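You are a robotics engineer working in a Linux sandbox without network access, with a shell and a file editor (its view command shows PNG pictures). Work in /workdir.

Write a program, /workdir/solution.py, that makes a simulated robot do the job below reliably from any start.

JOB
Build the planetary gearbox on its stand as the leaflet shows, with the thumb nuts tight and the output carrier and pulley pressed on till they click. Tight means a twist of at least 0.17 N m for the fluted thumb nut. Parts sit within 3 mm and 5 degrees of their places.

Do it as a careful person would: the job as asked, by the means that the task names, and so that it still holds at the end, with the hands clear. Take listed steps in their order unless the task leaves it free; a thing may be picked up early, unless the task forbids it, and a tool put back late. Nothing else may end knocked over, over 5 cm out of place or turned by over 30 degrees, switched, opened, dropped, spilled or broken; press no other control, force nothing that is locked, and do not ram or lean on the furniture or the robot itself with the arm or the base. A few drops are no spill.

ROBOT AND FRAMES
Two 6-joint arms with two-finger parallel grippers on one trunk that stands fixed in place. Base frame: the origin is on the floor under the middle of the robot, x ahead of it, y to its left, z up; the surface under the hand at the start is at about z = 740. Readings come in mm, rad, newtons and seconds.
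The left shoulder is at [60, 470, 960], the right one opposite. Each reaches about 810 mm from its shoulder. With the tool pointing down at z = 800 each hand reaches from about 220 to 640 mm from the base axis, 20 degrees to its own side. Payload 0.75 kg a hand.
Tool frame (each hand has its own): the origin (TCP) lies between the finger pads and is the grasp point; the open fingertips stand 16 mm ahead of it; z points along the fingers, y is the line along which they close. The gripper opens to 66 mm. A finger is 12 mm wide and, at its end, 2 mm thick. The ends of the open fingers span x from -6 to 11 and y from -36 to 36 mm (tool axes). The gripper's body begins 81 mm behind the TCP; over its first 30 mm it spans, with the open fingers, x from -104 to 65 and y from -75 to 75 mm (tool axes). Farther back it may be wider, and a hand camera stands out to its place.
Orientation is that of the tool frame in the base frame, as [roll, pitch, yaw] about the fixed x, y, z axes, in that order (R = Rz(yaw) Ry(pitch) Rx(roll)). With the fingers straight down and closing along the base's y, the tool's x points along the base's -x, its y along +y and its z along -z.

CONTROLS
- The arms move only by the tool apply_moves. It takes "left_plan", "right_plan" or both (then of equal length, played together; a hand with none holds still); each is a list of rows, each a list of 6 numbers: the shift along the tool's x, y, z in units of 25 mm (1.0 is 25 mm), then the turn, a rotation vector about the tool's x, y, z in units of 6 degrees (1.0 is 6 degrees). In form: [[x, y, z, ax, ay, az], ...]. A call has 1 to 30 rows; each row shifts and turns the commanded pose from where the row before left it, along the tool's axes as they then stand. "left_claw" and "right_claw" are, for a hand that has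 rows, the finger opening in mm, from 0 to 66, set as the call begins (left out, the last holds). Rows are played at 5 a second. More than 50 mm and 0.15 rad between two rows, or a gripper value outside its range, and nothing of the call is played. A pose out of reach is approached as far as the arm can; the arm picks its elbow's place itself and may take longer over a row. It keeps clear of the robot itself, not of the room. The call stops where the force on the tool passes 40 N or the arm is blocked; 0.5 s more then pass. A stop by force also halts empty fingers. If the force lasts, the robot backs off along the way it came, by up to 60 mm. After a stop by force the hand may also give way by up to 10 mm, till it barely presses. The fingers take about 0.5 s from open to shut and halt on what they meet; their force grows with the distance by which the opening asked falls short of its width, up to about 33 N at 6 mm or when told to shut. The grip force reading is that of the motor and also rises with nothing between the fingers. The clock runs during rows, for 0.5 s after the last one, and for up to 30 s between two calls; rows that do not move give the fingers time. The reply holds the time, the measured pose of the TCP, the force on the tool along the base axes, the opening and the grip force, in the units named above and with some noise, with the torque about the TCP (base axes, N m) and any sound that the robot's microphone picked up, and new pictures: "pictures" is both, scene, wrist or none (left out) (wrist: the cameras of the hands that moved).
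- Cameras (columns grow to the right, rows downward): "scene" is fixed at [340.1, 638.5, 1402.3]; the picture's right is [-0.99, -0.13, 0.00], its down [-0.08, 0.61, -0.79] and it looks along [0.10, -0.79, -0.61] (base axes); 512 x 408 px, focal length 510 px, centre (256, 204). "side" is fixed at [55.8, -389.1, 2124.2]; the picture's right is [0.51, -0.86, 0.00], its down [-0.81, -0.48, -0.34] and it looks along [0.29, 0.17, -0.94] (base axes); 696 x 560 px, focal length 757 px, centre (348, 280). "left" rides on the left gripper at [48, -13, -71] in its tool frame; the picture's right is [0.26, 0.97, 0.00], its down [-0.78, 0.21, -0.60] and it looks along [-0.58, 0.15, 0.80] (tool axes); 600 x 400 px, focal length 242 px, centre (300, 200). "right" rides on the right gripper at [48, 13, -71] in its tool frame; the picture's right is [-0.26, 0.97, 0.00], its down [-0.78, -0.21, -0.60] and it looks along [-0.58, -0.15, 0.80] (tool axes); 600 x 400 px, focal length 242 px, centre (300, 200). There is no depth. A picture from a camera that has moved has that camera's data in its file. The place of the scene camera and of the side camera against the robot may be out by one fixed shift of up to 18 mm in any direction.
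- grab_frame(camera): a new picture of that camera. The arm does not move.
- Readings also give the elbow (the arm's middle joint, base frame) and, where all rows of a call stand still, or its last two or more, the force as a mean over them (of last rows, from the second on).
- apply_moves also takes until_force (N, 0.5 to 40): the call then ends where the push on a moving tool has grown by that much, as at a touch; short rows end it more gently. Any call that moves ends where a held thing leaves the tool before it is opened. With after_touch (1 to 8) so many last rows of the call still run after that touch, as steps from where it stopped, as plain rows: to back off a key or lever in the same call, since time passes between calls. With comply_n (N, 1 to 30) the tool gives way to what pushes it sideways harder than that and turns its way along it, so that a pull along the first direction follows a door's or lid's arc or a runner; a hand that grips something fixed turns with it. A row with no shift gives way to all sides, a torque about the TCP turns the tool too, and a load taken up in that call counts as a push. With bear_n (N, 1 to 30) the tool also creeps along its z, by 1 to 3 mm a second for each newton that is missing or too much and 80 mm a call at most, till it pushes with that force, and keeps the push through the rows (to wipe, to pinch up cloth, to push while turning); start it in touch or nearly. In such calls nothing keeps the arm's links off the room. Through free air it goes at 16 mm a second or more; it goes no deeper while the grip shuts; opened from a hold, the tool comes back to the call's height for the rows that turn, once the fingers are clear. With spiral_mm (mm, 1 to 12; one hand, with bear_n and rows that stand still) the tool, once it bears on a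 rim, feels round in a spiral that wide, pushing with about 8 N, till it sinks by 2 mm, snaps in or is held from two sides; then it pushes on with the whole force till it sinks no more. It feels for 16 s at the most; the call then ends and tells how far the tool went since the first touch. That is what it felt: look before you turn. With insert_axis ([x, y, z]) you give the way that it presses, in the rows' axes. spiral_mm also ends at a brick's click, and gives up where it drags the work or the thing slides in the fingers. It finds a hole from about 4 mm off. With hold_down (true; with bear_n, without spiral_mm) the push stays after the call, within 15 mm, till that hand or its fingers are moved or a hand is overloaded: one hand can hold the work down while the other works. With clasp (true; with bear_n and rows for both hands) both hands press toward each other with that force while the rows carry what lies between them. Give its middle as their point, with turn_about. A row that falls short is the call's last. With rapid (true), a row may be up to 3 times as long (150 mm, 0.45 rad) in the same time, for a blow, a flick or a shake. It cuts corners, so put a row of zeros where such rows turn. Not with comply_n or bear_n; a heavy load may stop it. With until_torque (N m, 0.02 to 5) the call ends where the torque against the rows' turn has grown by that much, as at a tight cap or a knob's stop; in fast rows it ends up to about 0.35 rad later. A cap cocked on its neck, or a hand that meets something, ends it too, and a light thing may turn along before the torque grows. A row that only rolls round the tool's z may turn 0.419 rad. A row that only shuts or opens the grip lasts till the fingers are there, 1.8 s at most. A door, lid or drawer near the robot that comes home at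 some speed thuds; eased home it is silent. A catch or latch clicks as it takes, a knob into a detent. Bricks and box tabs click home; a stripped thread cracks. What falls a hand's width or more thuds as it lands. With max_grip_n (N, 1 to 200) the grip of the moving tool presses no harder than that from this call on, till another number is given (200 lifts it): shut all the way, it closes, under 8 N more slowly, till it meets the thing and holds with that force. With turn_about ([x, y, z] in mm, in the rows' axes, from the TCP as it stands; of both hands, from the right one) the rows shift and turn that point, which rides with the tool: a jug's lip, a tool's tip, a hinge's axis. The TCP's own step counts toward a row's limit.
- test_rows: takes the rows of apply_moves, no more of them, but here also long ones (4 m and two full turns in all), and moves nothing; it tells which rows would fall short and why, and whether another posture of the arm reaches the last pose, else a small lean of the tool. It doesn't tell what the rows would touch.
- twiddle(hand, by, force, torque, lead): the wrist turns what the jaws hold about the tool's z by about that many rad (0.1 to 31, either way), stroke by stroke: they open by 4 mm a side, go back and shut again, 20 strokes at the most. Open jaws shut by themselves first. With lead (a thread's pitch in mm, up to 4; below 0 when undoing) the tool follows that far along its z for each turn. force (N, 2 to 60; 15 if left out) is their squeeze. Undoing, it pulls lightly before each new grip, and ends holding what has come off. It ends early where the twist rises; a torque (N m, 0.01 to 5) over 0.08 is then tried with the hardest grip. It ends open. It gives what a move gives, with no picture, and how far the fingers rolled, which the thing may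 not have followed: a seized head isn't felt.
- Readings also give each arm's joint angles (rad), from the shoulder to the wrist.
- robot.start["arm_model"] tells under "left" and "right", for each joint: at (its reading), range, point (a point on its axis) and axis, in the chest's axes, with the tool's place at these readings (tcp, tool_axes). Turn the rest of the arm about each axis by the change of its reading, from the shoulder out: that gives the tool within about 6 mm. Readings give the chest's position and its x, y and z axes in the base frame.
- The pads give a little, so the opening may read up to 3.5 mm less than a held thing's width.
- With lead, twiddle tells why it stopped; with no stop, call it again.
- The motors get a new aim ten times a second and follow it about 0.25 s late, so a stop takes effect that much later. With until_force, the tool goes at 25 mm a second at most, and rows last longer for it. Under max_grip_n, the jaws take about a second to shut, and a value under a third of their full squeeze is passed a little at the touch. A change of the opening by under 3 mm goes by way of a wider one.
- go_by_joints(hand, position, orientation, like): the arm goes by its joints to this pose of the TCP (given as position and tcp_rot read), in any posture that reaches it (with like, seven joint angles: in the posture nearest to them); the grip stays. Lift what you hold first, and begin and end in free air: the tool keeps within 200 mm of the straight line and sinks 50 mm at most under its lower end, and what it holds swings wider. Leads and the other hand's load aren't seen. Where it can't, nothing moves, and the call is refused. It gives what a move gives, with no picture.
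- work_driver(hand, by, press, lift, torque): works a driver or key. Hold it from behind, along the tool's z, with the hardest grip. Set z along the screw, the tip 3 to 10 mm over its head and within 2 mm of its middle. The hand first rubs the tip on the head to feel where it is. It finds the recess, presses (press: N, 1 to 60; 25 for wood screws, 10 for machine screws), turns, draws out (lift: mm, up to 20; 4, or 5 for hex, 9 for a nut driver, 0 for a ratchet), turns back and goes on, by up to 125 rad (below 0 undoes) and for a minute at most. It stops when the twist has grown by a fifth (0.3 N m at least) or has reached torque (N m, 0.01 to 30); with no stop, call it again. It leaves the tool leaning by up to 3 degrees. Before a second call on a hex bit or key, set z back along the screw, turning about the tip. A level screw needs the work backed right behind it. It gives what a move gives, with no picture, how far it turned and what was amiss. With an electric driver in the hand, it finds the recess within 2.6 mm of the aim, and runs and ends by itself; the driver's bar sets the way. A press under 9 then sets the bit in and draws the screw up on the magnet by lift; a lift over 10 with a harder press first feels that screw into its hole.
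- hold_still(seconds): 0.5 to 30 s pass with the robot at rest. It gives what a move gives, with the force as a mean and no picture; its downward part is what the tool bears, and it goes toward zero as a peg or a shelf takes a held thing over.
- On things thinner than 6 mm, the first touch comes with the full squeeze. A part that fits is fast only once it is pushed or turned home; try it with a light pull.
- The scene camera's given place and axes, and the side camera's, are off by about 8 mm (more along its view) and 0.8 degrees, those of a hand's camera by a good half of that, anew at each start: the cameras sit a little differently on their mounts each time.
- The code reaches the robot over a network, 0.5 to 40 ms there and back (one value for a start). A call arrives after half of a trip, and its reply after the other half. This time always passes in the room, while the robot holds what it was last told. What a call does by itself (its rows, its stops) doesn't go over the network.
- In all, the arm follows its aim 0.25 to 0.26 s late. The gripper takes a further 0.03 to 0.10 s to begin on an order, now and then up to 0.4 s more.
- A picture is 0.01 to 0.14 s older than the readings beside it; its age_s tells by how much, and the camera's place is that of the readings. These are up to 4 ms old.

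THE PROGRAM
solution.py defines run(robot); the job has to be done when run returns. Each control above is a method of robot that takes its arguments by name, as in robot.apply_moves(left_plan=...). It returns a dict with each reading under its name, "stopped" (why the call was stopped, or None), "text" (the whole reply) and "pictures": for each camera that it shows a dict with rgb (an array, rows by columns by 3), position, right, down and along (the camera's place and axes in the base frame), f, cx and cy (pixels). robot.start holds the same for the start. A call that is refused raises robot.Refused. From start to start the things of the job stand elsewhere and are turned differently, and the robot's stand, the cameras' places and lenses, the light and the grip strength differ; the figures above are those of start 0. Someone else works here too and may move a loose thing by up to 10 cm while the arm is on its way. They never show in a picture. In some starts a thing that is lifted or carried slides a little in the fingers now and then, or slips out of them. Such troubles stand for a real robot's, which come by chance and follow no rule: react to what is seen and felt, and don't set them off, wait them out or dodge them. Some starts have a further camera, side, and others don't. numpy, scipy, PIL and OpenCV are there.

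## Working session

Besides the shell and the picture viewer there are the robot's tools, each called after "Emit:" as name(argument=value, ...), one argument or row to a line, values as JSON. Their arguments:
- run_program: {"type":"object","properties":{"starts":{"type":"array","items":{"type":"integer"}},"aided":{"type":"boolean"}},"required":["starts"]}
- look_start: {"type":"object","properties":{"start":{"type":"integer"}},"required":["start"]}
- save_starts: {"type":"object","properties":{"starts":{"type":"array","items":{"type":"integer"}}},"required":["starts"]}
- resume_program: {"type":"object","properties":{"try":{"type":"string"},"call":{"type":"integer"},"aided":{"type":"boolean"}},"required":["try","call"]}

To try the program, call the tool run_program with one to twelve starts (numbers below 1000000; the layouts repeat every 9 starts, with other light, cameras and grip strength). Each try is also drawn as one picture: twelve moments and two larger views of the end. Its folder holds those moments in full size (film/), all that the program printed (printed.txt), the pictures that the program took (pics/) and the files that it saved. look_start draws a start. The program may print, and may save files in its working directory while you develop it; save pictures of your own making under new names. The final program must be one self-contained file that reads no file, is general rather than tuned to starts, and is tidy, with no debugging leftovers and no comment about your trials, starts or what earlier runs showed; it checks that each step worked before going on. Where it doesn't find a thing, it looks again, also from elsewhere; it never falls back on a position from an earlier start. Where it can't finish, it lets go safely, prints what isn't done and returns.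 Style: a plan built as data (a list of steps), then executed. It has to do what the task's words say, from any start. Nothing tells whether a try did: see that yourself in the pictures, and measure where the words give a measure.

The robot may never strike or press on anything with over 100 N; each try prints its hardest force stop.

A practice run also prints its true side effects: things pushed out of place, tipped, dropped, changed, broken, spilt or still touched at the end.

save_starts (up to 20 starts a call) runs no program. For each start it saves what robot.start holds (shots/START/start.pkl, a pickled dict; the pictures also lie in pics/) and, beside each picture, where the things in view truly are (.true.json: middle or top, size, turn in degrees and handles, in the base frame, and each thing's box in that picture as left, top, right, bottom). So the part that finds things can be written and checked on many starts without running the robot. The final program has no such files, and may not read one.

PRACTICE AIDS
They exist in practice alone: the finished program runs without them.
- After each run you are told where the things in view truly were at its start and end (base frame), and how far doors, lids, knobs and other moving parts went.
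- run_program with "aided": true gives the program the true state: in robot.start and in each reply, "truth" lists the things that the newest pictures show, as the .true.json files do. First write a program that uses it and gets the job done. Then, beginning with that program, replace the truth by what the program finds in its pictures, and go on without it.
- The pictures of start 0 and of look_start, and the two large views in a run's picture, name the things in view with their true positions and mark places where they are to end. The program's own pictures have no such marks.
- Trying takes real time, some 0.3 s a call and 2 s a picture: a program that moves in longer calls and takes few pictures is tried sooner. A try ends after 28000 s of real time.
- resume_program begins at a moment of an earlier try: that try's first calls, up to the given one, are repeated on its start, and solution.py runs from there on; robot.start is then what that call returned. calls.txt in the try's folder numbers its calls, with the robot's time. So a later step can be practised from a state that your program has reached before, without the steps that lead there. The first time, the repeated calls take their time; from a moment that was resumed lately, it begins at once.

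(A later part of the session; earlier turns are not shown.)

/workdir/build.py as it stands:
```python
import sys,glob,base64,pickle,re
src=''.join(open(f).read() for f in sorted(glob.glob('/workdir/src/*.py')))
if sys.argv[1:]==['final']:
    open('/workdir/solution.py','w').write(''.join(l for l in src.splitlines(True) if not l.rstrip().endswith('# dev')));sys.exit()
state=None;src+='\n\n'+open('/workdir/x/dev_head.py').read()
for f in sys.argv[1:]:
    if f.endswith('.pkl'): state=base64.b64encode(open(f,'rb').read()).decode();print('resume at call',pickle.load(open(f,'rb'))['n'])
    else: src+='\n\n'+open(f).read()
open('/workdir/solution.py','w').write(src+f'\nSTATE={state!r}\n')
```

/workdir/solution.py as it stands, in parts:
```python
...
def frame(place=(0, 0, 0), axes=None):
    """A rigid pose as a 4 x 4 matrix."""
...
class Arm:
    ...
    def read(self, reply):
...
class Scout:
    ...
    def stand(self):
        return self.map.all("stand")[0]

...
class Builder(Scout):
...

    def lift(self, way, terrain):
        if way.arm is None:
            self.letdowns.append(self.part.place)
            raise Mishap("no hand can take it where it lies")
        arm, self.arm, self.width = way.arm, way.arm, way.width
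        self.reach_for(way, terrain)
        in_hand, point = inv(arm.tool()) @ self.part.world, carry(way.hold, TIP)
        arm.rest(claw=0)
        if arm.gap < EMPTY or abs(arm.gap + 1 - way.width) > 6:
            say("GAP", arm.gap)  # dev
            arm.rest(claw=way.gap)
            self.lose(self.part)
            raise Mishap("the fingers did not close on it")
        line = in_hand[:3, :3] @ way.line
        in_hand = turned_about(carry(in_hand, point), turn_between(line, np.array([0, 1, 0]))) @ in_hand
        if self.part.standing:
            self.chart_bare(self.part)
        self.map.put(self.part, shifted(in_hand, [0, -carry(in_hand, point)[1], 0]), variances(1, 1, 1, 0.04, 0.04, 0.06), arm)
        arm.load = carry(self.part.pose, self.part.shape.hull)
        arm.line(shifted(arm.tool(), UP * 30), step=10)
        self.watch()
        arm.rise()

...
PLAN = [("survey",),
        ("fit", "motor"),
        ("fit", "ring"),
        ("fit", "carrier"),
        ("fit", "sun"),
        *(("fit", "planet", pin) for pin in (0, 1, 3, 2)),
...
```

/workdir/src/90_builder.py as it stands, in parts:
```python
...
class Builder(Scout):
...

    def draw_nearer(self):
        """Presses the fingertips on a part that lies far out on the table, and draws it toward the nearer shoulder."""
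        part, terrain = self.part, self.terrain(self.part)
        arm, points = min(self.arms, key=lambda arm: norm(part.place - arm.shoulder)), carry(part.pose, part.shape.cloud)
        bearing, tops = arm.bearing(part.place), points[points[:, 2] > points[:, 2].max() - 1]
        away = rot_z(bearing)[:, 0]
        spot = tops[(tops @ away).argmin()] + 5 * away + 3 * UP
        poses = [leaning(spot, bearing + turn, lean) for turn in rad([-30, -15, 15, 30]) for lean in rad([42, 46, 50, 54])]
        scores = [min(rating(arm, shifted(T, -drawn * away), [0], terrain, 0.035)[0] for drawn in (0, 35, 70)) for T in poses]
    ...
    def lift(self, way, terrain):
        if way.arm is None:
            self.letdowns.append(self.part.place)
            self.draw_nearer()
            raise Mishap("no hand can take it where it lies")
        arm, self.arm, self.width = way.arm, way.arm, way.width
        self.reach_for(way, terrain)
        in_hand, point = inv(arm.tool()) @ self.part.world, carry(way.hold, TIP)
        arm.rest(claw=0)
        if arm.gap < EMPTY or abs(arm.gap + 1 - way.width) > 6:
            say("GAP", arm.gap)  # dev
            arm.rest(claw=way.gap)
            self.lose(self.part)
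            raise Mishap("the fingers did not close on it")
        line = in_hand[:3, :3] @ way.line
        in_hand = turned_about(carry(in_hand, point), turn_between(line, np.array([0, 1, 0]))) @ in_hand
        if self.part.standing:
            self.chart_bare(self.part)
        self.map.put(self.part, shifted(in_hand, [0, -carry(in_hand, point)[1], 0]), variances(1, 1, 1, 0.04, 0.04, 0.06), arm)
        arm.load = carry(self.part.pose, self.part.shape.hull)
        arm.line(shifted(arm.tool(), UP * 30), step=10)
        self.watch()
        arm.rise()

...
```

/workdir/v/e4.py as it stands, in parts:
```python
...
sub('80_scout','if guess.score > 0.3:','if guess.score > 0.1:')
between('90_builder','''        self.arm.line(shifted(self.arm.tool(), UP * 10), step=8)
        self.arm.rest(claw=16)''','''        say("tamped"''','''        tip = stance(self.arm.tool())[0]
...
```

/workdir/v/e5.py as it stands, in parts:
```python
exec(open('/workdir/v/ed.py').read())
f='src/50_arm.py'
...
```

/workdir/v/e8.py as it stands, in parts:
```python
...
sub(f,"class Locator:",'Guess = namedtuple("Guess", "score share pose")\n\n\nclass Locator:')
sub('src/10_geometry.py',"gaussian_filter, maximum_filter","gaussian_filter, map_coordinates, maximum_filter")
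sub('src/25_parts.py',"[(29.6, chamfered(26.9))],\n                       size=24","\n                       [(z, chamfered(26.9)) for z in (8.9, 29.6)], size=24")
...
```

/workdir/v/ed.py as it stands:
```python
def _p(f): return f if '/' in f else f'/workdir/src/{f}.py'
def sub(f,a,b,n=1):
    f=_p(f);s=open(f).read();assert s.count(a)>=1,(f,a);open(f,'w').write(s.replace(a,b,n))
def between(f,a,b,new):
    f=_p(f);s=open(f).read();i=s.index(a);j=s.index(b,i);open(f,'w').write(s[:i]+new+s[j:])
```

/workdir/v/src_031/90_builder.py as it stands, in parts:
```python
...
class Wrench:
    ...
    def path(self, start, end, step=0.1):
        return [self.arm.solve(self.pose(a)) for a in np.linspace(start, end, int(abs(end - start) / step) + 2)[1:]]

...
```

```bash
cd /workdir && cat > /tmp/e.py <<'EOF'
exec(open('/workdir/v/ed.py').read())
between('90_builder','    def draw_nearer(self):','    def lift(self, way, terrain):','')
sub('90_builder','            self.draw_nearer()\n','')
EOF
python3 /tmp/e.py; ./py build.py final && python3 v/lint.py | head; wc -l solution.py; sed -n 1,40p solution.py; grep -n -i -E "say\(|# dev|truth|open\(|start [0-9]|trial|mark\(" solution.py | head; diff <(cat src_039/*) <(cat src/*) | grep -c '^[<>]'; cp solution.py final_a.py; cp -r src src_final_a
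```

```text
once: ['numpy']
undefined: set()
lines 2471 long []
2471 solution.py
from collections import namedtuple
from contextlib import suppress
from itertools import product

import cv2
import numpy as np
from scipy.ndimage import distance_transform_edt, gaussian_filter, map_coordinates, maximum_filter
from scipy.spatial import ConvexHull
from scipy.spatial.transform import Rotation

UP = np.array([0.0, 0.0, 1.0])
TABLE = 740.0


# ---------------------------------------------------------------- frames

def rot_y(a):
    c, s = np.cos(a), np.sin(a)
    return np.array([[c, 0, s], [0, 1, 0], [-s, 0, c]])


def rot_z(a):
    c, s = np.cos(a), np.sin(a)
    return np.array([[c, -s, 0], [s, c, 0], [0, 0, 1]])


def frame(place=(0, 0, 0), axes=None):
    """A rigid pose as a 4 x 4 matrix."""
    T = np.eye(4)
    T[:3, 3] = place
    if axes is not None:
        T[:3, :3] = axes
    return T


def upright(x, y, z, yaw=0.0):
    return frame((x, y, z), rot_z(yaw))


def inv(T):
102
```

```bash
cd /workdir && cat > /tmp/e.py <<'EOF'
exec(open('/workdir/v/ed.py').read())
sub('10_geometry','from collections import namedtuple\n','''"""Builds the planetary gearbox on its stand.

The hands' cameras match models of the parts to edges in the pictures. One filter keeps the places of all parts,
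together with how each arm truly differs from its readings. The steps are listed in PLAN, at the end of the file;
each is checked by sight, touch or sound, and a part that has moved or fallen is looked for again.
Lengths are in mm and angles in rad; poses are 4 x 4 matrices in the base frame.
"""
from collections import namedtuple
''')
EOF
python3 /tmp/e.py; ./py build.py final && python3 v/lint.py | head -4; cp solution.py final_a.py; rm -rf src_final_a; cp -r src src_final_a; md5sum solution.py
```

```text
once: ['numpy']
undefined: set()
lines 2478 long []
5bdb765de327ac6eb7eb642ff57e643c  solution.py
```

Emit:
run_program(
  starts=[123,124,125,126,127,128,129,130,131,132,133,134],
)

```text
start 123: the program ran to its end; ended at 3218 s after 1909 calls; force stops 0; side effects: none; picture: runs/046_start123/film.png
truly, at the start (base frame, mm): sun gear middle [507.0, -106.0, 749.0], turned -104.0 degrees; bare stepper motor middle [463.0, 24.0, 771.0], turned -116.0 degrees; ring gear housing middle [689.0, 139.0, 751.0], turned -103.0 degrees; pinned planet carrier middle [455.0, 138.0, 755.0], turned -66.0 degrees; bearing bridge middle [675.0, -137.0, 758.0], turned -114.0 degrees; sealed bearing middle [703.0, -294.0, 744.0], turned -60.0 degrees; spacer collar middle [497.0, -250.0, 744.0], turned -55.0 degrees; planet gear middle [435.0, -224.0, 749.0], turned 85.0 degrees; planet gear middle [481.0, -296.0, 749.0], turned 166.0 degrees; planet gear middle [558.0, -169.0, 749.0], turned 29.0 degrees; planet gear middle [452.0, -134.0, 749.0], turned 103.0 degrees; output carrier middle [585.0, -305.0, 765.0], turned -60.0 degrees; belt pulley middle [408.0, -292.0, 748.0], turned -56.0 degrees; fluted thumb nut middle [758.0, -291.0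, 748.0], turned -109.0 degrees; fluted thumb nut middle [671.0, -362.0, 748.0], turned -84.0 degrees; fluted thumb nut middle [572.0, -390.0, 748.0], turned -60.0 degrees
truly, at the end (base frame, mm): sun gear middle [585.0, -40.0, 804.0], turned -94.0 degrees; bare stepper motor middle [585.0, -40.0, 777.0], turned -90.0 degrees; ring gear housing middle [592.0, -40.0, 795.0], turned -90.0 degrees; pinned planet carrier middle [585.0, -40.0, 805.0], turned -90.0 degrees; bearing bridge middle [597.0, -40.0, 823.0], turned -90.0 degrees; sealed bearing middle [585.0, -40.0, 839.0], turned -23.0 degrees; spacer collar middle [585.0, -40.0, 847.0], turned -46.0 degrees; planet gear middle [585.0, -64.0, 804.0], turned 47.0 degrees; planet gear middle [562.0, -40.0, 804.0], turned 165.0 degrees; planet gear middle [609.0, -40.0, 804.0], turned 79.0 degrees; planet gear middle [586.0, -16.0, 804.0], turned 76.0 degrees; output carrier middle [585.0, -40.0, 839.0], turned 0.0 degrees; belt pulley middle [585.0, -40.0, 860.0], turned -50.0 degrees; fluted thumb nut middle [635.0, -40.0, 839.0], turned -91.0 degrees; fluted thumb nut middle [560.0, 3.0, 839.0], turned -83.0 degrees; fluted thumb nut middle [560.0, -83.0, 839.0], turned -22.0 degrees
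The motor: it was not where it had been seen.
The motor: it has slipped out of the fingers.
The ring: it has slipped out of the fingers.
The planet: it has slipped out of the fingers.
A nut is down, with a twist of 0.27 N m.
A nut is down, with a twist of 0.25 N m.
A nut is down, with a twist of 0.27 N m.
The bearing: it has slipped out of the fingers.
The gearbox is built.

start 124: the program ran to its end; ended at 2785 s after 1783 calls; force stops 0; side effects: none; picture: runs/046_start124/film.png
truly, at the start (base frame, mm): sun gear middle [441.0, -136.0, 749.0], turned -93.0 degrees; bare stepper motor middle [411.0, -2.0, 771.0], turned -62.0 degrees; ring gear housing middle [657.0, 91.0, 751.0], turned -85.0 degrees; pinned planet carrier middle [499.0, 187.0, 755.0], turned -101.0 degrees; bearing bridge middle [679.0, -167.0, 758.0], turned -113.0 degrees; sealed bearing middle [708.0, -278.0, 744.0], turned -63.0 degrees; spacer collar middle [599.0, -412.0, 744.0], turned -96.0 degrees; planet gear middle [471.0, -212.0, 749.0], turned 80.0 degrees; planet gear middle [469.0, -284.0, 749.0], turned 158.0 degrees; planet gear middle [482.0, -64.0, 749.0], turned -15.0 degrees; planet gear middle [586.0, -163.0, 749.0], turned 103.0 degrees; output carrier middle [579.0, -299.0, 765.0], turned -88.0 degrees; belt pulley middle [467.0, -370.0, 748.0], turned -109.0 degrees; fluted thumb nut middle [737.0, -401.0, 748.0], turned -117.0 degrees; fluted thumb nut middle [657.0, -384.0, 748.0], turned -110.0 degrees; fluted thumb nut middle [560.0, -394.0, 748.0], turned -100.0 degrees
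truly, at the end (base frame, mm): bare stepper motor middle [585.0, -40.0, 777.0], turned -90.0 degrees; ring gear housing middle [592.0, -40.0, 795.0], turned -90.0 degrees; pinned planet carrier middle [585.0, -40.0, 805.0], turned 180.0 degrees; bearing bridge middle [597.0, -40.0, 823.0], turned -90.0 degrees; sealed bearing middle [585.0, -40.0, 839.0], turned -37.0 degrees; spacer collar middle [585.0, -40.0, 847.0], turned -86.0 degrees; planet gear middle [585.0, -63.0, 804.0], turned 101.0 degrees; planet gear middle [561.0, -40.0, 804.0], turned -167.0 degrees; planet gear middle [609.0, -40.0, 804.0], turned -48.0 degrees; planet gear middle [585.0, -15.0, 804.0], turned 105.0 degrees; output carrier middle [585.0, -40.0, 839.0], turned -90.0 degrees; belt pulley middle [585.0, -40.0, 860.0], turned -100.0 degrees; fluted thumb nut middle [560.0, -83.0, 839.0], turned -121.0 degrees; fluted thumb nut middle [635.0, -40.0, 839.0], turned -129.0 degrees; fluted thumb nut middle [560.0, 3.0, 839.0], turned -123.0 degrees; silicone spacer middle [510.0, 355.0, 749.0], turned -90.0 degrees
A nut is down, with a twist of 0.25 N m.
A nut is down, with a twist of 0.25 N m.
A nut is down, with a twist of 0.25 N m.
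The gearbox is built.

start 125: the program ran to its end; ended at 2790 s after 1704 calls; force stops 0; side effects: none; picture: runs/046_start125/film.png
truly, at the start (base frame, mm): sun gear middle [466.0, -82.0, 749.0], turned -116.0 degrees; bare stepper motor middle [436.0, 21.0, 771.0], turned -110.0 degrees; ring gear housing middle [630.0, 78.0, 751.0], turned -88.0 degrees; pinned planet carrier middle [561.0, 208.0, 755.0], turned -43.0 degrees; bearing bridge middle [674.0, -162.0, 758.0], turned -100.0 degrees; sealed bearing middle [685.0, -329.0, 744.0], turned -63.0 degrees; spacer collar middle [514.0, -340.0, 744.0], turned -117.0 degrees; planet gear middle [404.0, -187.0, 749.0], turned 40.0 degrees; planet gear middle [441.0, -251.0, 749.0], turned 113.0 degrees; planet gear middle [544.0, -118.0, 749.0], turned 22.0 degrees; planet gear middle [477.0, -153.0, 749.0], turned 88.0 degrees; output carrier middle [597.0, -301.0, 765.0], turned -53.0 degrees; belt pulley middle [416.0, -311.0, 748.0], turned -114.0 degrees; fluted thumb nut middle [700.0, -259.0, 748.0], turned -64.0 degrees; fluted thumb nut middle [743.0, -353.0, 748.0], turned -86.0 degrees; fluted thumb nut middle [475.0, -411.0, 748.0], turned -106.0 degrees
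truly, at the end (base frame, mm): sun gear middle [585.0, -40.0, 804.0], turned -118.0 degrees; bare stepper motor middle [585.0, -40.0, 777.0], turned -90.0 degrees; ring gear housing middle [592.0, -41.0, 795.0], turned -90.0 degrees; pinned planet carrier middle [585.0, -40.0, 805.0], turned -89.0 degrees; bearing bridge middle [598.0, -40.0, 823.0], turned -90.0 degrees; sealed bearing middle [586.0, -40.0, 839.0], turned -55.0 degrees; spacer collar middle [586.0, -40.0, 847.0], turned -113.0 degrees; planet gear middle [586.0, -64.0, 804.0], turned -16.0 degrees; planet gear middle [562.0, -40.0, 804.0], turned 136.0 degrees; planet gear middle [609.0, -40.0, 804.0], turned 43.0 degrees; planet gear middle [585.0, -16.0, 804.0], turned 77.0 degrees; output carrier middle [585.0, -40.0, 839.0], turned 1.0 degrees; belt pulley middle [585.0, -40.0, 860.0], turned -107.0 degrees; fluted thumb nut middle [635.0, -40.0, 839.0], turned -72.0 degrees; fluted thumb nut middle [560.0, 3.0, 839.0], turned -78.0 degrees; fluted thumb nut middle [560.0, -83.0, 839.0], turned -76.0 degrees
The planet: it has slipped out of the fingers.
The planet: it has slipped out of the fingers.
A nut is down, with a twist of 0.25 N m.
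A nut is down, with a twist of 0.26 N m.
A nut is down, with a twist of 0.26 N m.
The gearbox is built.

start 126: the program ran to its end; ended at 2808 s after 1580 calls; force stops 0; side effects: none; picture: runs/046_start126/film.png
truly, at the start (base frame, mm): sun gear middle [351.0, -125.0, 749.0], turned -113.0 degrees; bare stepper motor middle [408.0, -50.0, 771.0], turned -55.0 degrees; ring gear housing middle [639.0, 43.0, 751.0], turned -88.0 degrees; pinned planet carrier middle [616.0, 197.0, 755.0], turned -69.0 degrees; bearing bridge middle [654.0, -227.0, 758.0], turned -88.0 degrees; sealed bearing middle [575.0, -262.0, 744.0], turned -115.0 degrees; spacer collar middle [474.0, -424.0, 744.0], turned -96.0 degrees; planet gear middle [453.0, -200.0, 749.0], turned 68.0 degrees; planet gear middle [440.0, -275.0, 749.0], turned 150.0 degrees; planet gear middle [450.0, -138.0, 749.0], turned 18.0 degrees; planet gear middle [548.0, -204.0, 749.0], turned 87.0 degrees; output carrier middle [557.0, -354.0, 765.0], turned -91.0 degrees; belt pulley middle [342.0, -339.0, 748.0], turned -108.0 degrees; fluted thumb nut middle [633.0, -425.0, 748.0], turned -78.0 degrees; fluted thumb nut middle [706.0, -447.0, 748.0], turned -114.0 degrees; fluted thumb nut middle [435.0, -505.0, 748.0], turned -64.0 degrees
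truly, at the end (base frame, mm): sun gear middle [535.0, -90.0, 804.0], turned -121.0 degrees; bare stepper motor middle [535.0, -90.0, 777.0], turned -90.0 degrees; ring gear housing middle [542.0, -90.0, 795.0], turned -90.0 degrees; pinned planet carrier middle [535.0, -90.0, 805.0], turned -92.0 degrees; bearing bridge middle [548.0, -90.0, 823.0], turned -90.0 degrees; sealed bearing middle [536.0, -89.0, 839.0], turned -111.0 degrees; spacer collar middle [536.0, -89.0, 847.0], turned -82.0 degrees; planet gear middle [535.0, -114.0, 804.0], turned 102.0 degrees; planet gear middle [511.0, -89.0, 804.0], turned 165.0 degrees; planet gear middle [559.0, -90.0, 804.0], turned 14.0 degrees; planet gear middle [536.0, -66.0, 804.0], turned 78.0 degrees; output carrier middle [535.0, -90.0, 839.0], turned -92.0 degrees; belt pulley middle [535.0, -90.0, 860.0], turned -97.0 degrees; fluted thumb nut middle [585.0, -90.0, 839.0], turned -32.0 degrees; fluted thumb nut middle [510.0, -47.0, 839.0], turned -72.0 degrees; fluted thumb nut middle [510.0, -133.0, 839.0], turned 14.0 degrees
The planet: it has slipped out of the fingers.
The planet: it was not where it had been seen.
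The nut: it has slipped out of the fingers.
A nut is down, with a twist of 0.25 N m.
A nut is down, with a twist of 0.26 N m.
A nut is down, with a twist of 0.25 N m.
The gearbox is built.

start 127: the program ran to its end; ended at 2322 s after 1571 calls; force stops 0; side effects: none; picture: runs/046_start127/film.png
truly, at the start (base frame, mm): sun gear middle [466.0, -68.0, 749.0], turned -94.0 degrees; bare stepper motor middle [391.0, 6.0, 771.0], turned -89.0 degrees; ring gear housing middle [695.0, 153.0, 751.0], turned -89.0 degrees; pinned planet carrier middle [466.0, 134.0, 755.0], turned -54.0 degrees; bearing bridge middle [657.0, -191.0, 758.0], turned -79.0 degrees; sealed bearing middle [734.0, -298.0, 744.0], turned -114.0 degrees; spacer collar middle [619.0, -384.0, 744.0], turned -124.0 degrees; planet gear middle [470.0, -130.0, 749.0], turned 84.0 degrees; planet gear middle [384.0, -215.0, 749.0], turned 109.0 degrees; planet gear middle [558.0, -133.0, 749.0], turned 38.0 degrees; planet gear middle [527.0, -227.0, 749.0], turned 108.0 degrees; output carrier middle [633.0, -305.0, 765.0], turned -61.0 degrees; belt pulley middle [495.0, -365.0, 748.0], turned -61.0 degrees; fluted thumb nut middle [747.0, -395.0, 748.0], turned -66.0 degrees; fluted thumb nut middle [628.0, -449.0, 748.0], turned -123.0 degrees; fluted thumb nut middle [443.0, -391.0, 748.0], turned -114.0 degrees
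truly, at the end (base frame, mm): sun gear middle [585.0, -40.0, 804.0], turned -88.0 degrees; bare stepper motor middle [585.0, -40.0, 777.0], turned -90.0 degrees; ring gear housing middle [592.0, -40.0, 795.0], turned -90.0 degrees; pinned planet carrier middle [585.0, -39.0, 805.0], turned -90.0 degrees; bearing bridge middle [597.0, -39.0, 823.0], turned -90.0 degrees; sealed bearing middle [585.0, -39.0, 839.0], turned -83.0 degrees; spacer collar middle [585.0, -39.0, 847.0], turned -114.0 degrees; planet gear middle [585.0, -16.0, 804.0], turned 77.0 degrees; planet gear middle [561.0, -40.0, 804.0], turned 135.0 degrees; planet gear middle [609.0, -39.0, 804.0], turned 13.0 degrees; planet gear middle [585.0, -63.0, 804.0], turned 133.0 degrees; output carrier middle [585.0, -39.0, 839.0], turned 0.0 degrees; belt pulley middle [585.0, -39.0, 860.0], turned -54.0 degrees; fluted thumb nut middle [560.0, 4.0, 839.0], turned -50.0 degrees; fluted thumb nut middle [560.0, -83.0, 839.0], turned -74.0 degrees; fluted thumb nut middle [635.0, -40.0, 839.0], turned -117.0 degrees
A nut is down, with a twist of 0.25 N m.
A nut is down, with a twist of 0.27 N m.
A nut is down, with a twist of 0.29 N m.
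The gearbox is built.

start 128: the program ran to its end; ended at 2789 s after 1733 calls; force stops 0; side effects: none; picture: runs/046_start128/film.png
truly, at the start (base frame, mm): sun gear middle [438.0, -141.0, 749.0], turned -70.0 degrees; bare stepper motor middle [526.0, 107.0, 771.0], turned -113.0 degrees; ring gear housing middle [655.0, 83.0, 751.0], turned -95.0 degrees; pinned planet carrier middle [429.0, 160.0, 755.0], turned -75.0 degrees; bearing bridge middle [688.0, -173.0, 758.0], turned -95.0 degrees; sealed bearing middle [684.0, -326.0, 744.0], turned -104.0 degrees; spacer collar middle [614.0, -384.0, 744.0], turned -105.0 degrees; planet gear middle [397.0, -201.0, 749.0], turned 76.0 degrees; planet gear middle [502.0, -222.0, 749.0], turned 137.0 degrees; planet gear middle [492.0, -123.0, 749.0], turned 47.0 degrees; planet gear middle [603.0, -184.0, 749.0], turned 72.0 degrees; output carrier middle [595.0, -302.0, 765.0], turned -56.0 degrees; belt pulley middle [430.0, -365.0, 748.0], turned -122.0 degrees; fluted thumb nut middle [718.0, -396.0, 748.0], turned -96.0 degrees; fluted thumb nut middle [616.0, -469.0, 748.0], turned -59.0 degrees; fluted thumb nut middle [565.0, -412.0, 748.0], turned -119.0 degrees
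truly, at the end (base frame, mm): sun gear middle [585.0, -39.0, 804.0], turned -99.0 degrees; bare stepper motor middle [585.0, -40.0, 777.0], turned 180.0 degrees; ring gear housing middle [592.0, -40.0, 795.0], turned -89.0 degrees; pinned planet carrier middle [586.0, -39.0, 805.0], turned -91.0 degrees; bearing bridge middle [598.0, -39.0, 823.0], turned -90.0 degrees; sealed bearing middle [585.0, -39.0, 839.0], turned -81.0 degrees; spacer collar middle [585.0, -39.0, 847.0], turned -132.0 degrees; planet gear middle [585.0, -63.0, 804.0], turned 51.0 degrees; planet gear middle [562.0, -39.0, 804.0], turned 172.0 degrees; planet gear middle [610.0, -40.0, 804.0], turned 18.0 degrees; planet gear middle [586.0, -15.0, 804.0], turned 50.0 degrees; output carrier middle [586.0, -39.0, 839.0], turned -1.0 degrees; belt pulley middle [586.0, -39.0, 860.0], turned -107.0 degrees; fluted thumb nut middle [560.0, 3.0, 839.0], turned -80.0 degrees; fluted thumb nut middle [560.0, -83.0, 839.0], turned -45.0 degrees; fluted thumb nut middle [635.0, -40.0, 839.0], turned -121.0 degrees
The planet: it was not where it had been seen.
A nut is down, with a twist of 0.29 N m.
A nut is down, with a twist of 0.26 N m.
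A nut is down, with a twist of 0.25 N m.
The gearbox is built.

start 129: the program ran to its end; ended at 2767 s after 1737 calls; force stops 0; side effects: none; picture: runs/046_start129/film.png
truly, at the start (base frame, mm): sun gear middle [505.0, -155.0, 749.0], turned -81.0 degrees; bare stepper motor middle [487.0, 75.0, 771.0], turned -92.0 degrees; ring gear housing middle [680.0, 121.0, 751.0], turned -76.0 degrees; pinned planet carrier middle [424.0, 164.0, 755.0], turned -106.0 degrees; bearing bridge middle [684.0, -98.0, 758.0], turned -108.0 degrees; sealed bearing middle [703.0, -248.0, 744.0], turned -57.0 degrees; spacer collar middle [599.0, -416.0, 744.0], turned -52.0 degrees; planet gear middle [383.0, -115.0, 749.0], turned 40.0 degrees; planet gear middle [378.0, -266.0, 749.0], turned 111.0 degrees; planet gear middle [468.0, -73.0, 749.0], turned -7.0 degrees; planet gear middle [473.0, -205.0, 749.0], turned 101.0 degrees; output carrier middle [590.0, -306.0, 765.0], turned -68.0 degrees; belt pulley middle [437.0, -263.0, 748.0], turned -107.0 degrees; fluted thumb nut middle [674.0, -320.0, 748.0], turned -79.0 degrees; fluted thumb nut middle [723.0, -403.0, 748.0], turned -67.0 degrees; fluted thumb nut middle [533.0, -435.0, 748.0], turned -119.0 degrees
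truly, at the end (base frame, mm): sun gear middle [585.0, -40.0, 804.0], turned -91.0 degrees; bare stepper motor middle [585.0, -40.0, 777.0], turned -90.0 degrees; ring gear housing middle [592.0, -40.0, 795.0], turned -90.0 degrees; pinned planet carrier middle [585.0, -40.0, 805.0], turned 179.0 degrees; bearing bridge middle [597.0, -39.0, 823.0], turned -90.0 degrees; sealed bearing middle [585.0, -39.0, 839.0], turned -36.0 degrees; spacer collar middle [585.0, -39.0, 847.0], turned -81.0 degrees; planet gear middle [585.0, -64.0, 804.0], turned 74.0 degrees; planet gear middle [561.0, -39.0, 804.0], turned 106.0 degrees; planet gear middle [609.0, -40.0, 804.0], turned 16.0 degrees; planet gear middle [585.0, -16.0, 804.0], turned 107.0 degrees; output carrier middle [585.0, -40.0, 839.0], turned -91.0 degrees; belt pulley middle [585.0, -40.0, 860.0], turned -115.0 degrees; fluted thumb nut middle [635.0, -40.0, 839.0], turned -106.0 degrees; fluted thumb nut middle [560.0, 3.0, 839.0], turned -71.0 degrees; fluted thumb nut middle [560.0, -83.0, 839.0], turned -128.0 degrees
The motor: it has slipped out of the fingers.
A nut is down, with a twist of 0.25 N m.
A nut is down, with a twist of 0.25 N m.
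A nut is down, with a twist of 0.28 N m.
The gearbox is built.

start 130: the program ran to its end; ended at 2648 s after 1676 calls; force stops 0; side effects: none; picture: runs/046_start130/film.png
truly, at the start (base frame, mm): sun gear middle [505.0, -64.0, 749.0], turned -104.0 degrees; bare stepper motor middle [480.0, 69.0, 771.0], turned -103.0 degrees; ring gear housing middle [659.0, 117.0, 751.0], turned -94.0 degrees; pinned planet carrier middle [430.0, 209.0, 755.0], turned -92.0 degrees; bearing bridge middle [658.0, -197.0, 758.0], turned -96.0 degrees; sealed bearing middle [696.0, -285.0, 744.0], turned -91.0 degrees; spacer collar middle [589.0, -415.0, 744.0], turned -75.0 degrees; planet gear middle [444.0, -208.0, 749.0], turned 103.0 degrees; planet gear middle [483.0, -315.0, 749.0], turned 122.0 degrees; planet gear middle [498.0, -175.0, 749.0], turned 32.0 degrees; planet gear middle [441.0, -128.0, 749.0], turned 100.0 degrees; output carrier middle [585.0, -305.0, 765.0], turned -60.0 degrees; belt pulley middle [418.0, -347.0, 748.0], turned -111.0 degrees; fluted thumb nut middle [715.0, -377.0, 748.0], turned -79.0 degrees; fluted thumb nut middle [598.0, -468.0, 748.0], turned -84.0 degrees; fluted thumb nut middle [467.0, -428.0, 748.0], turned -69.0 degrees
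truly, at the end (base frame, mm): sun gear middle [586.0, -40.0, 804.0], turned -122.0 degrees; bare stepper motor middle [585.0, -40.0, 777.0], turned 180.0 degrees; ring gear housing middle [592.0, -40.0, 795.0], turned -90.0 degrees; pinned planet carrier middle [586.0, -40.0, 805.0], turned -179.0 degrees; bearing bridge middle [598.0, -40.0, 823.0], turned -90.0 degrees; sealed bearing middle [586.0, -40.0, 839.0], turned -79.0 degrees; spacer collar middle [586.0, -40.0, 847.0], turned -63.0 degrees; planet gear middle [586.0, -64.0, 804.0], turned 134.0 degrees; planet gear middle [562.0, -40.0, 804.0], turned 138.0 degrees; planet gear middle [610.0, -40.0, 804.0], turned 17.0 degrees; planet gear middle [585.0, -16.0, 804.0], turned 80.0 degrees; output carrier middle [586.0, -40.0, 839.0], turned 1.0 degrees; belt pulley middle [586.0, -40.0, 860.0], turned -101.0 degrees; fluted thumb nut middle [635.0, -40.0, 839.0], turned -119.0 degrees; fluted thumb nut middle [560.0, -83.0, 839.0], turned -40.0 degrees; fluted thumb nut middle [560.0, 3.0, 839.0], turned -20.0 degrees
A nut is down, with a twist of 0.31 N m.
A nut is down, with a twist of 0.26 N m.
A nut is down, with a twist of 0.30 N m.
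The gearbox is built.

start 131: the program ran to its end; ended at 2861 s after 1826 calls; force stops 0; side effects: none; picture: runs/046_start131/film.png
truly, at the start (base frame, mm): sun gear middle [501.0, -97.0, 749.0], turned -72.0 degrees; bare stepper motor middle [444.0, 21.0, 771.0], turned -74.0 degrees; ring gear housing middle [654.0, 131.0, 751.0], turned -105.0 degrees; pinned planet carrier middle [519.0, 227.0, 755.0], turned -92.0 degrees; bearing bridge middle [686.0, -221.0, 758.0], turned -100.0 degrees; sealed bearing middle [661.0, -320.0, 744.0], turned -79.0 degrees; spacer collar middle [498.0, -313.0, 744.0], turned -68.0 degrees; planet gear middle [448.0, -152.0, 749.0], turned 94.0 degrees; planet gear middle [504.0, -259.0, 749.0], turned 102.0 degrees; planet gear middle [504.0, -160.0, 749.0], turned 55.0 degrees; planet gear middle [587.0, -192.0, 749.0], turned 42.0 degrees; output carrier middle [585.0, -305.0, 765.0], turned -60.0 degrees; belt pulley middle [446.0, -273.0, 748.0], turned -55.0 degrees; fluted thumb nut middle [699.0, -382.0, 748.0], turned -63.0 degrees; fluted thumb nut middle [510.0, -397.0, 748.0], turned -126.0 degrees; fluted thumb nut middle [455.0, -382.0, 748.0], turned -51.0 degrees
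truly, at the end (base frame, mm): sun gear middle [585.0, -40.0, 804.0], turned -61.0 degrees; bare stepper motor middle [585.0, -40.0, 777.0], turned -90.0 degrees; ring gear housing middle [591.0, -40.0, 795.0], turned -90.0 degrees; pinned planet carrier middle [585.0, -39.0, 805.0], turned 179.0 degrees; bearing bridge middle [597.0, -40.0, 823.0], turned -90.0 degrees; sealed bearing middle [584.0, -40.0, 839.0], turned -56.0 degrees; spacer collar middle [585.0, -39.0, 847.0], turned -57.0 degrees; planet gear middle [584.0, -63.0, 804.0], turned 72.0 degrees; planet gear middle [561.0, -39.0, 804.0], turned 105.0 degrees; planet gear middle [609.0, -40.0, 804.0], turned 75.0 degrees; planet gear middle [585.0, -16.0, 804.0], turned 17.0 degrees; output carrier middle [585.0, -39.0, 839.0], turned -91.0 degrees; belt pulley middle [585.0, -39.0, 860.0], turned -40.0 degrees; fluted thumb nut middle [635.0, -40.0, 839.0], turned -32.0 degrees; fluted thumb nut middle [560.0, 3.0, 839.0], turned 176.0 degrees; fluted thumb nut middle [560.0, -83.0, 839.0], turned 17.0 degrees
The ring: it was not where it had been seen.
A nut is down, with a twist of 0.28 N m.
A nut is down, with a twist of 0.26 N m.
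A nut is down, with a twist of 0.26 N m.
The gearbox is built.

start 132: the program ran to its end; ended at 2519 s after 1623 calls; force stops 0; side effects: none; picture: runs/046_start132/film.png
truly, at the start (base frame, mm): sun gear middle [507.0, -106.0, 749.0], turned -104.0 degrees; bare stepper motor middle [463.0, 24.0, 771.0], turned -116.0 degrees; ring gear housing middle [689.0, 139.0, 751.0], turned -103.0 degrees; pinned planet carrier middle [455.0, 138.0, 755.0], turned -66.0 degrees; bearing bridge middle [675.0, -137.0, 758.0], turned -114.0 degrees; sealed bearing middle [703.0, -294.0, 744.0], turned -60.0 degrees; spacer collar middle [497.0, -250.0, 744.0], turned -55.0 degrees; planet gear middle [435.0, -224.0, 749.0], turned 85.0 degrees; planet gear middle [481.0, -296.0, 749.0], turned 166.0 degrees; planet gear middle [558.0, -169.0, 749.0], turned 29.0 degrees; planet gear middle [452.0, -134.0, 749.0], turned 103.0 degrees; output carrier middle [585.0, -305.0, 765.0], turned -60.0 degrees; belt pulley middle [408.0, -292.0, 748.0], turned -56.0 degrees; fluted thumb nut middle [758.0, -291.0, 748.0], turned -109.0 degrees; fluted thumb nut middle [671.0, -362.0, 748.0], turned -84.0 degrees; fluted thumb nut middle [572.0, -390.0, 748.0], turned -60.0 degrees
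truly, at the end (base frame, mm): sun gear middle [585.0, -39.0, 804.0], turned -94.0 degrees; bare stepper motor middle [585.0, -40.0, 777.0], turned -90.0 degrees; ring gear housing middle [592.0, -40.0, 795.0], turned -90.0 degrees; pinned planet carrier middle [585.0, -40.0, 805.0], turned -92.0 degrees; bearing bridge middle [597.0, -40.0, 823.0], turned -90.0 degrees; sealed bearing middle [585.0, -40.0, 839.0], turned -37.0 degrees; spacer collar middle [585.0, -39.0, 847.0], turned -50.0 degrees; planet gear middle [584.0, -63.0, 804.0], turned 48.0 degrees; planet gear middle [561.0, -39.0, 804.0], turned 169.0 degrees; planet gear middle [609.0, -40.0, 804.0], turned 46.0 degrees; planet gear middle [585.0, -16.0, 804.0], turned 77.0 degrees; output carrier middle [585.0, -40.0, 839.0], turned -2.0 degrees; belt pulley middle [585.0, -40.0, 860.0], turned -48.0 degrees; fluted thumb nut middle [635.0, -40.0, 839.0], turned -105.0 degrees; fluted thumb nut middle [560.0, 3.0, 839.0], turned -119.0 degrees; fluted thumb nut middle [560.0, -83.0, 839.0], turned -79.0 degrees
A nut is down, with a twist of 0.25 N m.
A nut is down, with a twist of 0.28 N m.
A nut is down, with a twist of 0.25 N m.
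The gearbox is built.

start 133: the program ran to its end; ended at 2723 s after 1713 calls; force stops 0; side effects: none; picture: runs/046_start133/film.png
truly, at the start (base frame, mm): sun gear middle [441.0, -136.0, 749.0], turned -93.0 degrees; bare stepper motor middle [411.0, -2.0, 771.0], turned -62.0 degrees; ring gear housing middle [657.0, 91.0, 751.0], turned -85.0 degrees; pinned planet carrier middle [499.0, 187.0, 755.0], turned -101.0 degrees; bearing bridge middle [679.0, -167.0, 758.0], turned -113.0 degrees; sealed bearing middle [708.0, -278.0, 744.0], turned -63.0 degrees; spacer collar middle [599.0, -412.0, 744.0], turned -96.0 degrees; planet gear middle [471.0, -212.0, 749.0], turned 80.0 degrees; planet gear middle [469.0, -284.0, 749.0], turned 158.0 degrees; planet gear middle [482.0, -64.0, 749.0], turned -15.0 degrees; planet gear middle [586.0, -163.0, 749.0], turned 103.0 degrees; output carrier middle [579.0, -299.0, 765.0], turned -88.0 degrees; belt pulley middle [467.0, -370.0, 748.0], turned -109.0 degrees; fluted thumb nut middle [737.0, -401.0, 748.0], turned -117.0 degrees; fluted thumb nut middle [657.0, -384.0, 748.0], turned -110.0 degrees; fluted thumb nut middle [560.0, -394.0, 748.0], turned -100.0 degrees
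truly, at the end (base frame, mm): sun gear middle [585.0, -40.0, 804.0], turned -90.0 degrees; bare stepper motor middle [585.0, -40.0, 777.0], turned -90.0 degrees; ring gear housing middle [592.0, -40.0, 795.0], turned -90.0 degrees; pinned planet carrier middle [585.0, -40.0, 805.0], turned 180.0 degrees; bearing bridge middle [597.0, -40.0, 823.0], turned -90.0 degrees; sealed bearing middle [585.0, -40.0, 839.0], turned -37.0 degrees; spacer collar middle [585.0, -40.0, 847.0], turned -79.0 degrees; planet gear middle [585.0, -64.0, 804.0], turned 105.0 degrees; planet gear middle [561.0, -40.0, 804.0], turned -167.0 degrees; planet gear middle [609.0, -40.0, 804.0], turned -46.0 degrees; planet gear middle [585.0, -16.0, 804.0], turned 106.0 degrees; output carrier middle [585.0, -40.0, 839.0], turned -90.0 degrees; belt pulley middle [585.0, -40.0, 860.0], turned -96.0 degrees; fluted thumb nut middle [560.0, -83.0, 839.0], turned -106.0 degrees; fluted thumb nut middle [635.0, -40.0, 839.0], turned -112.0 degrees; fluted thumb nut middle [560.0, 3.0, 839.0], turned -170.0 degrees
A nut is down, with a twist of 0.27 N m.
A nut is down, with a twist of 0.27 N m.
A nut is down, with a twist of 0.27 N m.
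The gearbox is built.

start 134: the program ran to its end; ended at 2308 s after 1491 calls; force stops 0; side effects: none; picture: runs/046_start134/film.png
truly, at the start (base frame, mm): sun gear middle [466.0, -81.0, 749.0], turned -116.0 degrees; bare stepper motor middle [436.0, 22.0, 771.0], turned -110.0 degrees; ring gear housing middle [630.0, 79.0, 751.0], turned -88.0 degrees; pinned planet carrier middle [561.0, 208.0, 755.0], turned -43.0 degrees; bearing bridge middle [674.0, -162.0, 758.0], turned -100.0 degrees; sealed bearing middle [686.0, -329.0, 744.0], turned -63.0 degrees; spacer collar middle [514.0, -340.0, 744.0], turned -117.0 degrees; planet gear middle [404.0, -187.0, 749.0], turned 40.0 degrees; planet gear middle [441.0, -251.0, 749.0], turned 113.0 degrees; planet gear middle [544.0, -118.0, 749.0], turned 22.0 degrees; planet gear middle [478.0, -153.0, 749.0], turned 88.0 degrees; output carrier middle [597.0, -301.0, 765.0], turned -53.0 degrees; belt pulley middle [416.0, -310.0, 748.0], turned -114.0 degrees; fluted thumb nut middle [700.0, -259.0, 748.0], turned -64.0 degrees; fluted thumb nut middle [743.0, -353.0, 748.0], turned -86.0 degrees; fluted thumb nut middle [475.0, -411.0, 748.0], turned -106.0 degrees
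truly, at the end (base frame, mm): sun gear middle [585.0, -39.0, 804.0], turned -115.0 degrees; bare stepper motor middle [585.0, -39.0, 777.0], turned -90.0 degrees; ring gear housing middle [592.0, -40.0, 795.0], turned -90.0 degrees; pinned planet carrier middle [585.0, -39.0, 805.0], turned -90.0 degrees; bearing bridge middle [597.0, -39.0, 823.0], turned -90.0 degrees; sealed bearing middle [585.0, -39.0, 839.0], turned -34.0 degrees; spacer collar middle [585.0, -40.0, 847.0], turned -146.0 degrees; planet gear middle [585.0, -63.0, 804.0], turned 12.0 degrees; planet gear middle [561.0, -40.0, 804.0], turned 132.0 degrees; planet gear middle [609.0, -39.0, 804.0], turned 40.0 degrees; planet gear middle [585.0, -16.0, 804.0], turned 73.0 degrees; output carrier middle [585.0, -39.0, 839.0], turned 0.0 degrees; belt pulley middle [585.0, -39.0, 860.0], turned -112.0 degrees; fluted thumb nut middle [635.0, -40.0, 839.0], turned -83.0 degrees; fluted thumb nut middle [560.0, 4.0, 839.0], turned -79.0 degrees; fluted thumb nut middle [560.0, -83.0, 839.0], turned -79.0 degrees
A nut is down, with a twist of 0.29 N m.
A nut is down, with a twist of 0.28 N m.
A nut is down, with a twist of 0.29 N m.
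The gearbox is built.
```

```bash
cd /workdir; md5sum solution.py final_a.py runs/046_start124/solution.py; ls runs/046_start124 | head; cat > /tmp/a.py <<'EOF'
import glob,json,os,cv2,numpy as np
d='runs/046_start124/pics'
fs=sorted(glob.glob(d+'/*.png'),key=lambda f:int(os.path.basename(f).split('_')[0]))
out=[]
for f in fs:
    n=int(os.path.basename(f).split('_')[0])
    if n==0: continue
    j=json.load(open(f[:-4]+'.json'))
    if not out and n<30: keys=list(j)
    g=lambda *k:next(np.array(j[x],float) for x in j if any(a in x for a in k))
    try: p,r,dn,al=g('position'),g('right'),g('down'),g('along','forward')
    except StopIteration: print(j);break
    v=np.array([585,-40,805])-p;z=v@al
    if 60<z<230:
        u=300+242*v@r/z;w=200+242*v@dn/z
        if 90<u<510 and 60<w<300: out.append((n,f,u,w,z))
pick=[o for o in out if 250<o[0]<720]
pick=[pick[i] for i in np.linspace(0,len(pick)-1,11).astype(int)]+[out[-1]]
T=[]
for n,f,u,w,z in pick:
    s=int(242*85/z);im=cv2.copyMakeBorder(cv2.imread(f),400,400,400,400,0)[int(w)+400-s:int(w)+400+s,int(u)+400-s:int(u)+400+s]
    im=cv2.resize((255*(im/255)**.7).astype('u1'),(260,260));cv2.putText(im,str(n),(4,18),0,.6,(0,255,255),2);T.append(im)
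cv2.imwrite('v/check124.png',np.vstack([np.hstack(T[i:i+4]) for i in (0,4,8)]))
EOF
python3 /tmp/a.py | head -5
```

```text
5bdb765de327ac6eb7eb642ff57e643c  solution.py
5bdb765de327ac6eb7eb642ff57e643c  final_a.py
5bdb765de327ac6eb7eb642ff57e643c  runs/046_start124/solution.py
calls.txt
film
film.png
pics
printed.txt
solution.py
```

View /workdir/runs/046_start123/film.png

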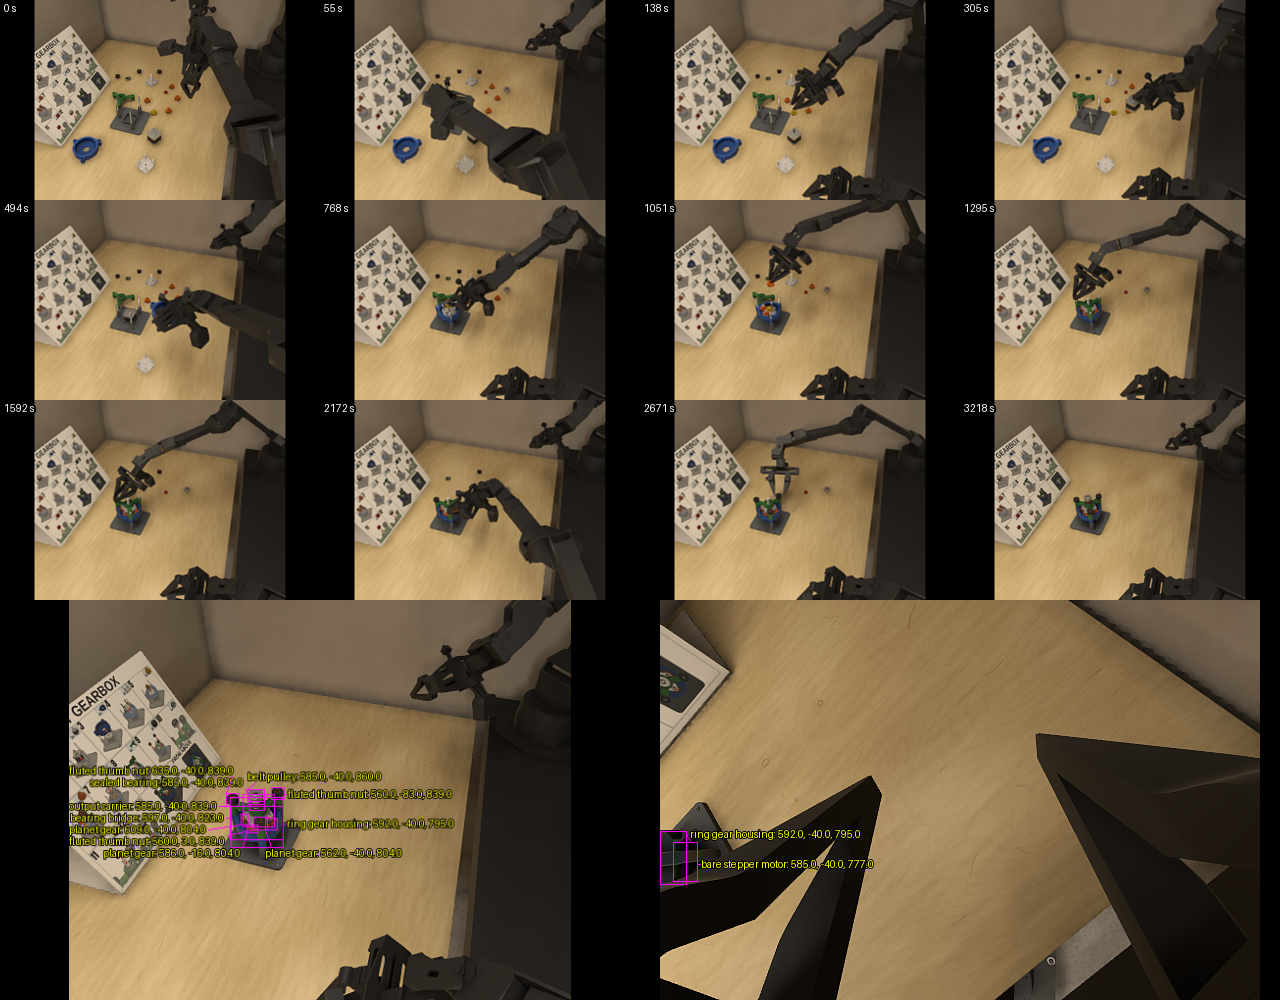

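View /workdir/v/check124.png

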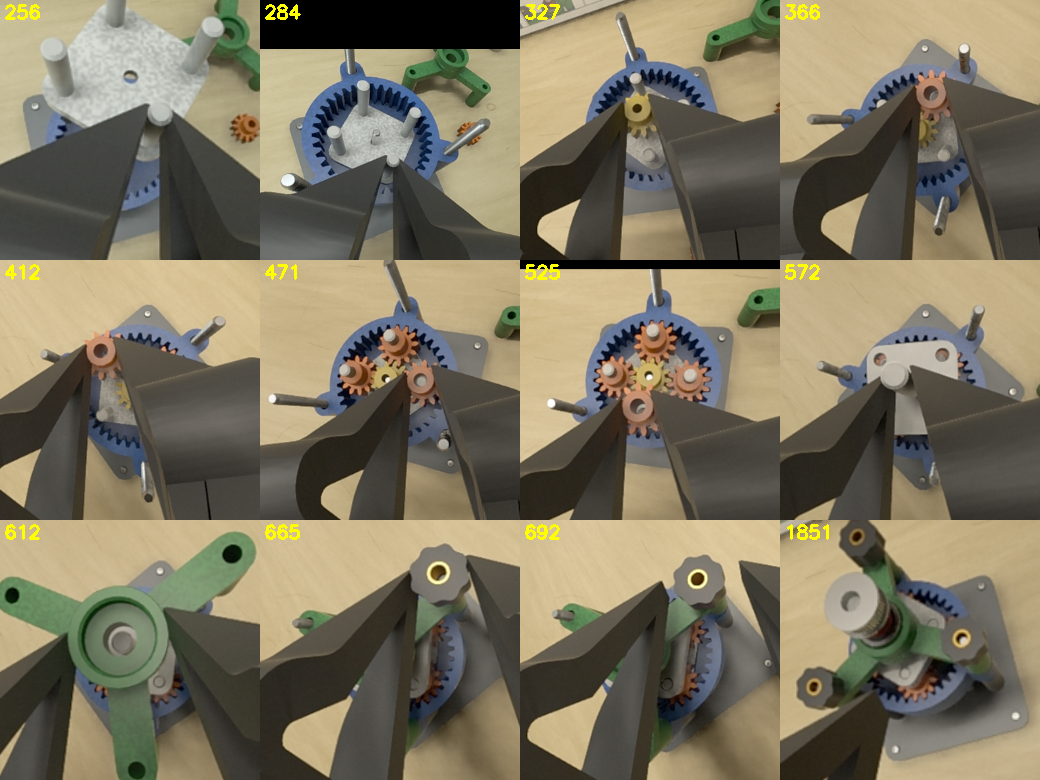

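```bash
cd /workdir && md5sum solution.py final_a.py && wc -l solution.py && python3 -m py_compile solution.py && echo ok && ls runs | tail -15 && cat runs/046_start124/printed.txt | tail -80
```

```text
5bdb765de327ac6eb7eb642ff57e643c  solution.py
5bdb765de327ac6eb7eb642ff57e643c  final_a.py
2478 solution.py
ok
043_start115
044_start117
045_start115
046_start123
046_start124
046_start125
046_start126
046_start127
046_start128
046_start129
046_start130
046_start131
046_start132
046_start133
046_start134
A nut is down, with a twist of 0.25 N m.
A nut is down, with a twist of 0.25 N m.
A nut is down, with a twist of 0.25 N m.
The gearbox is built.
```

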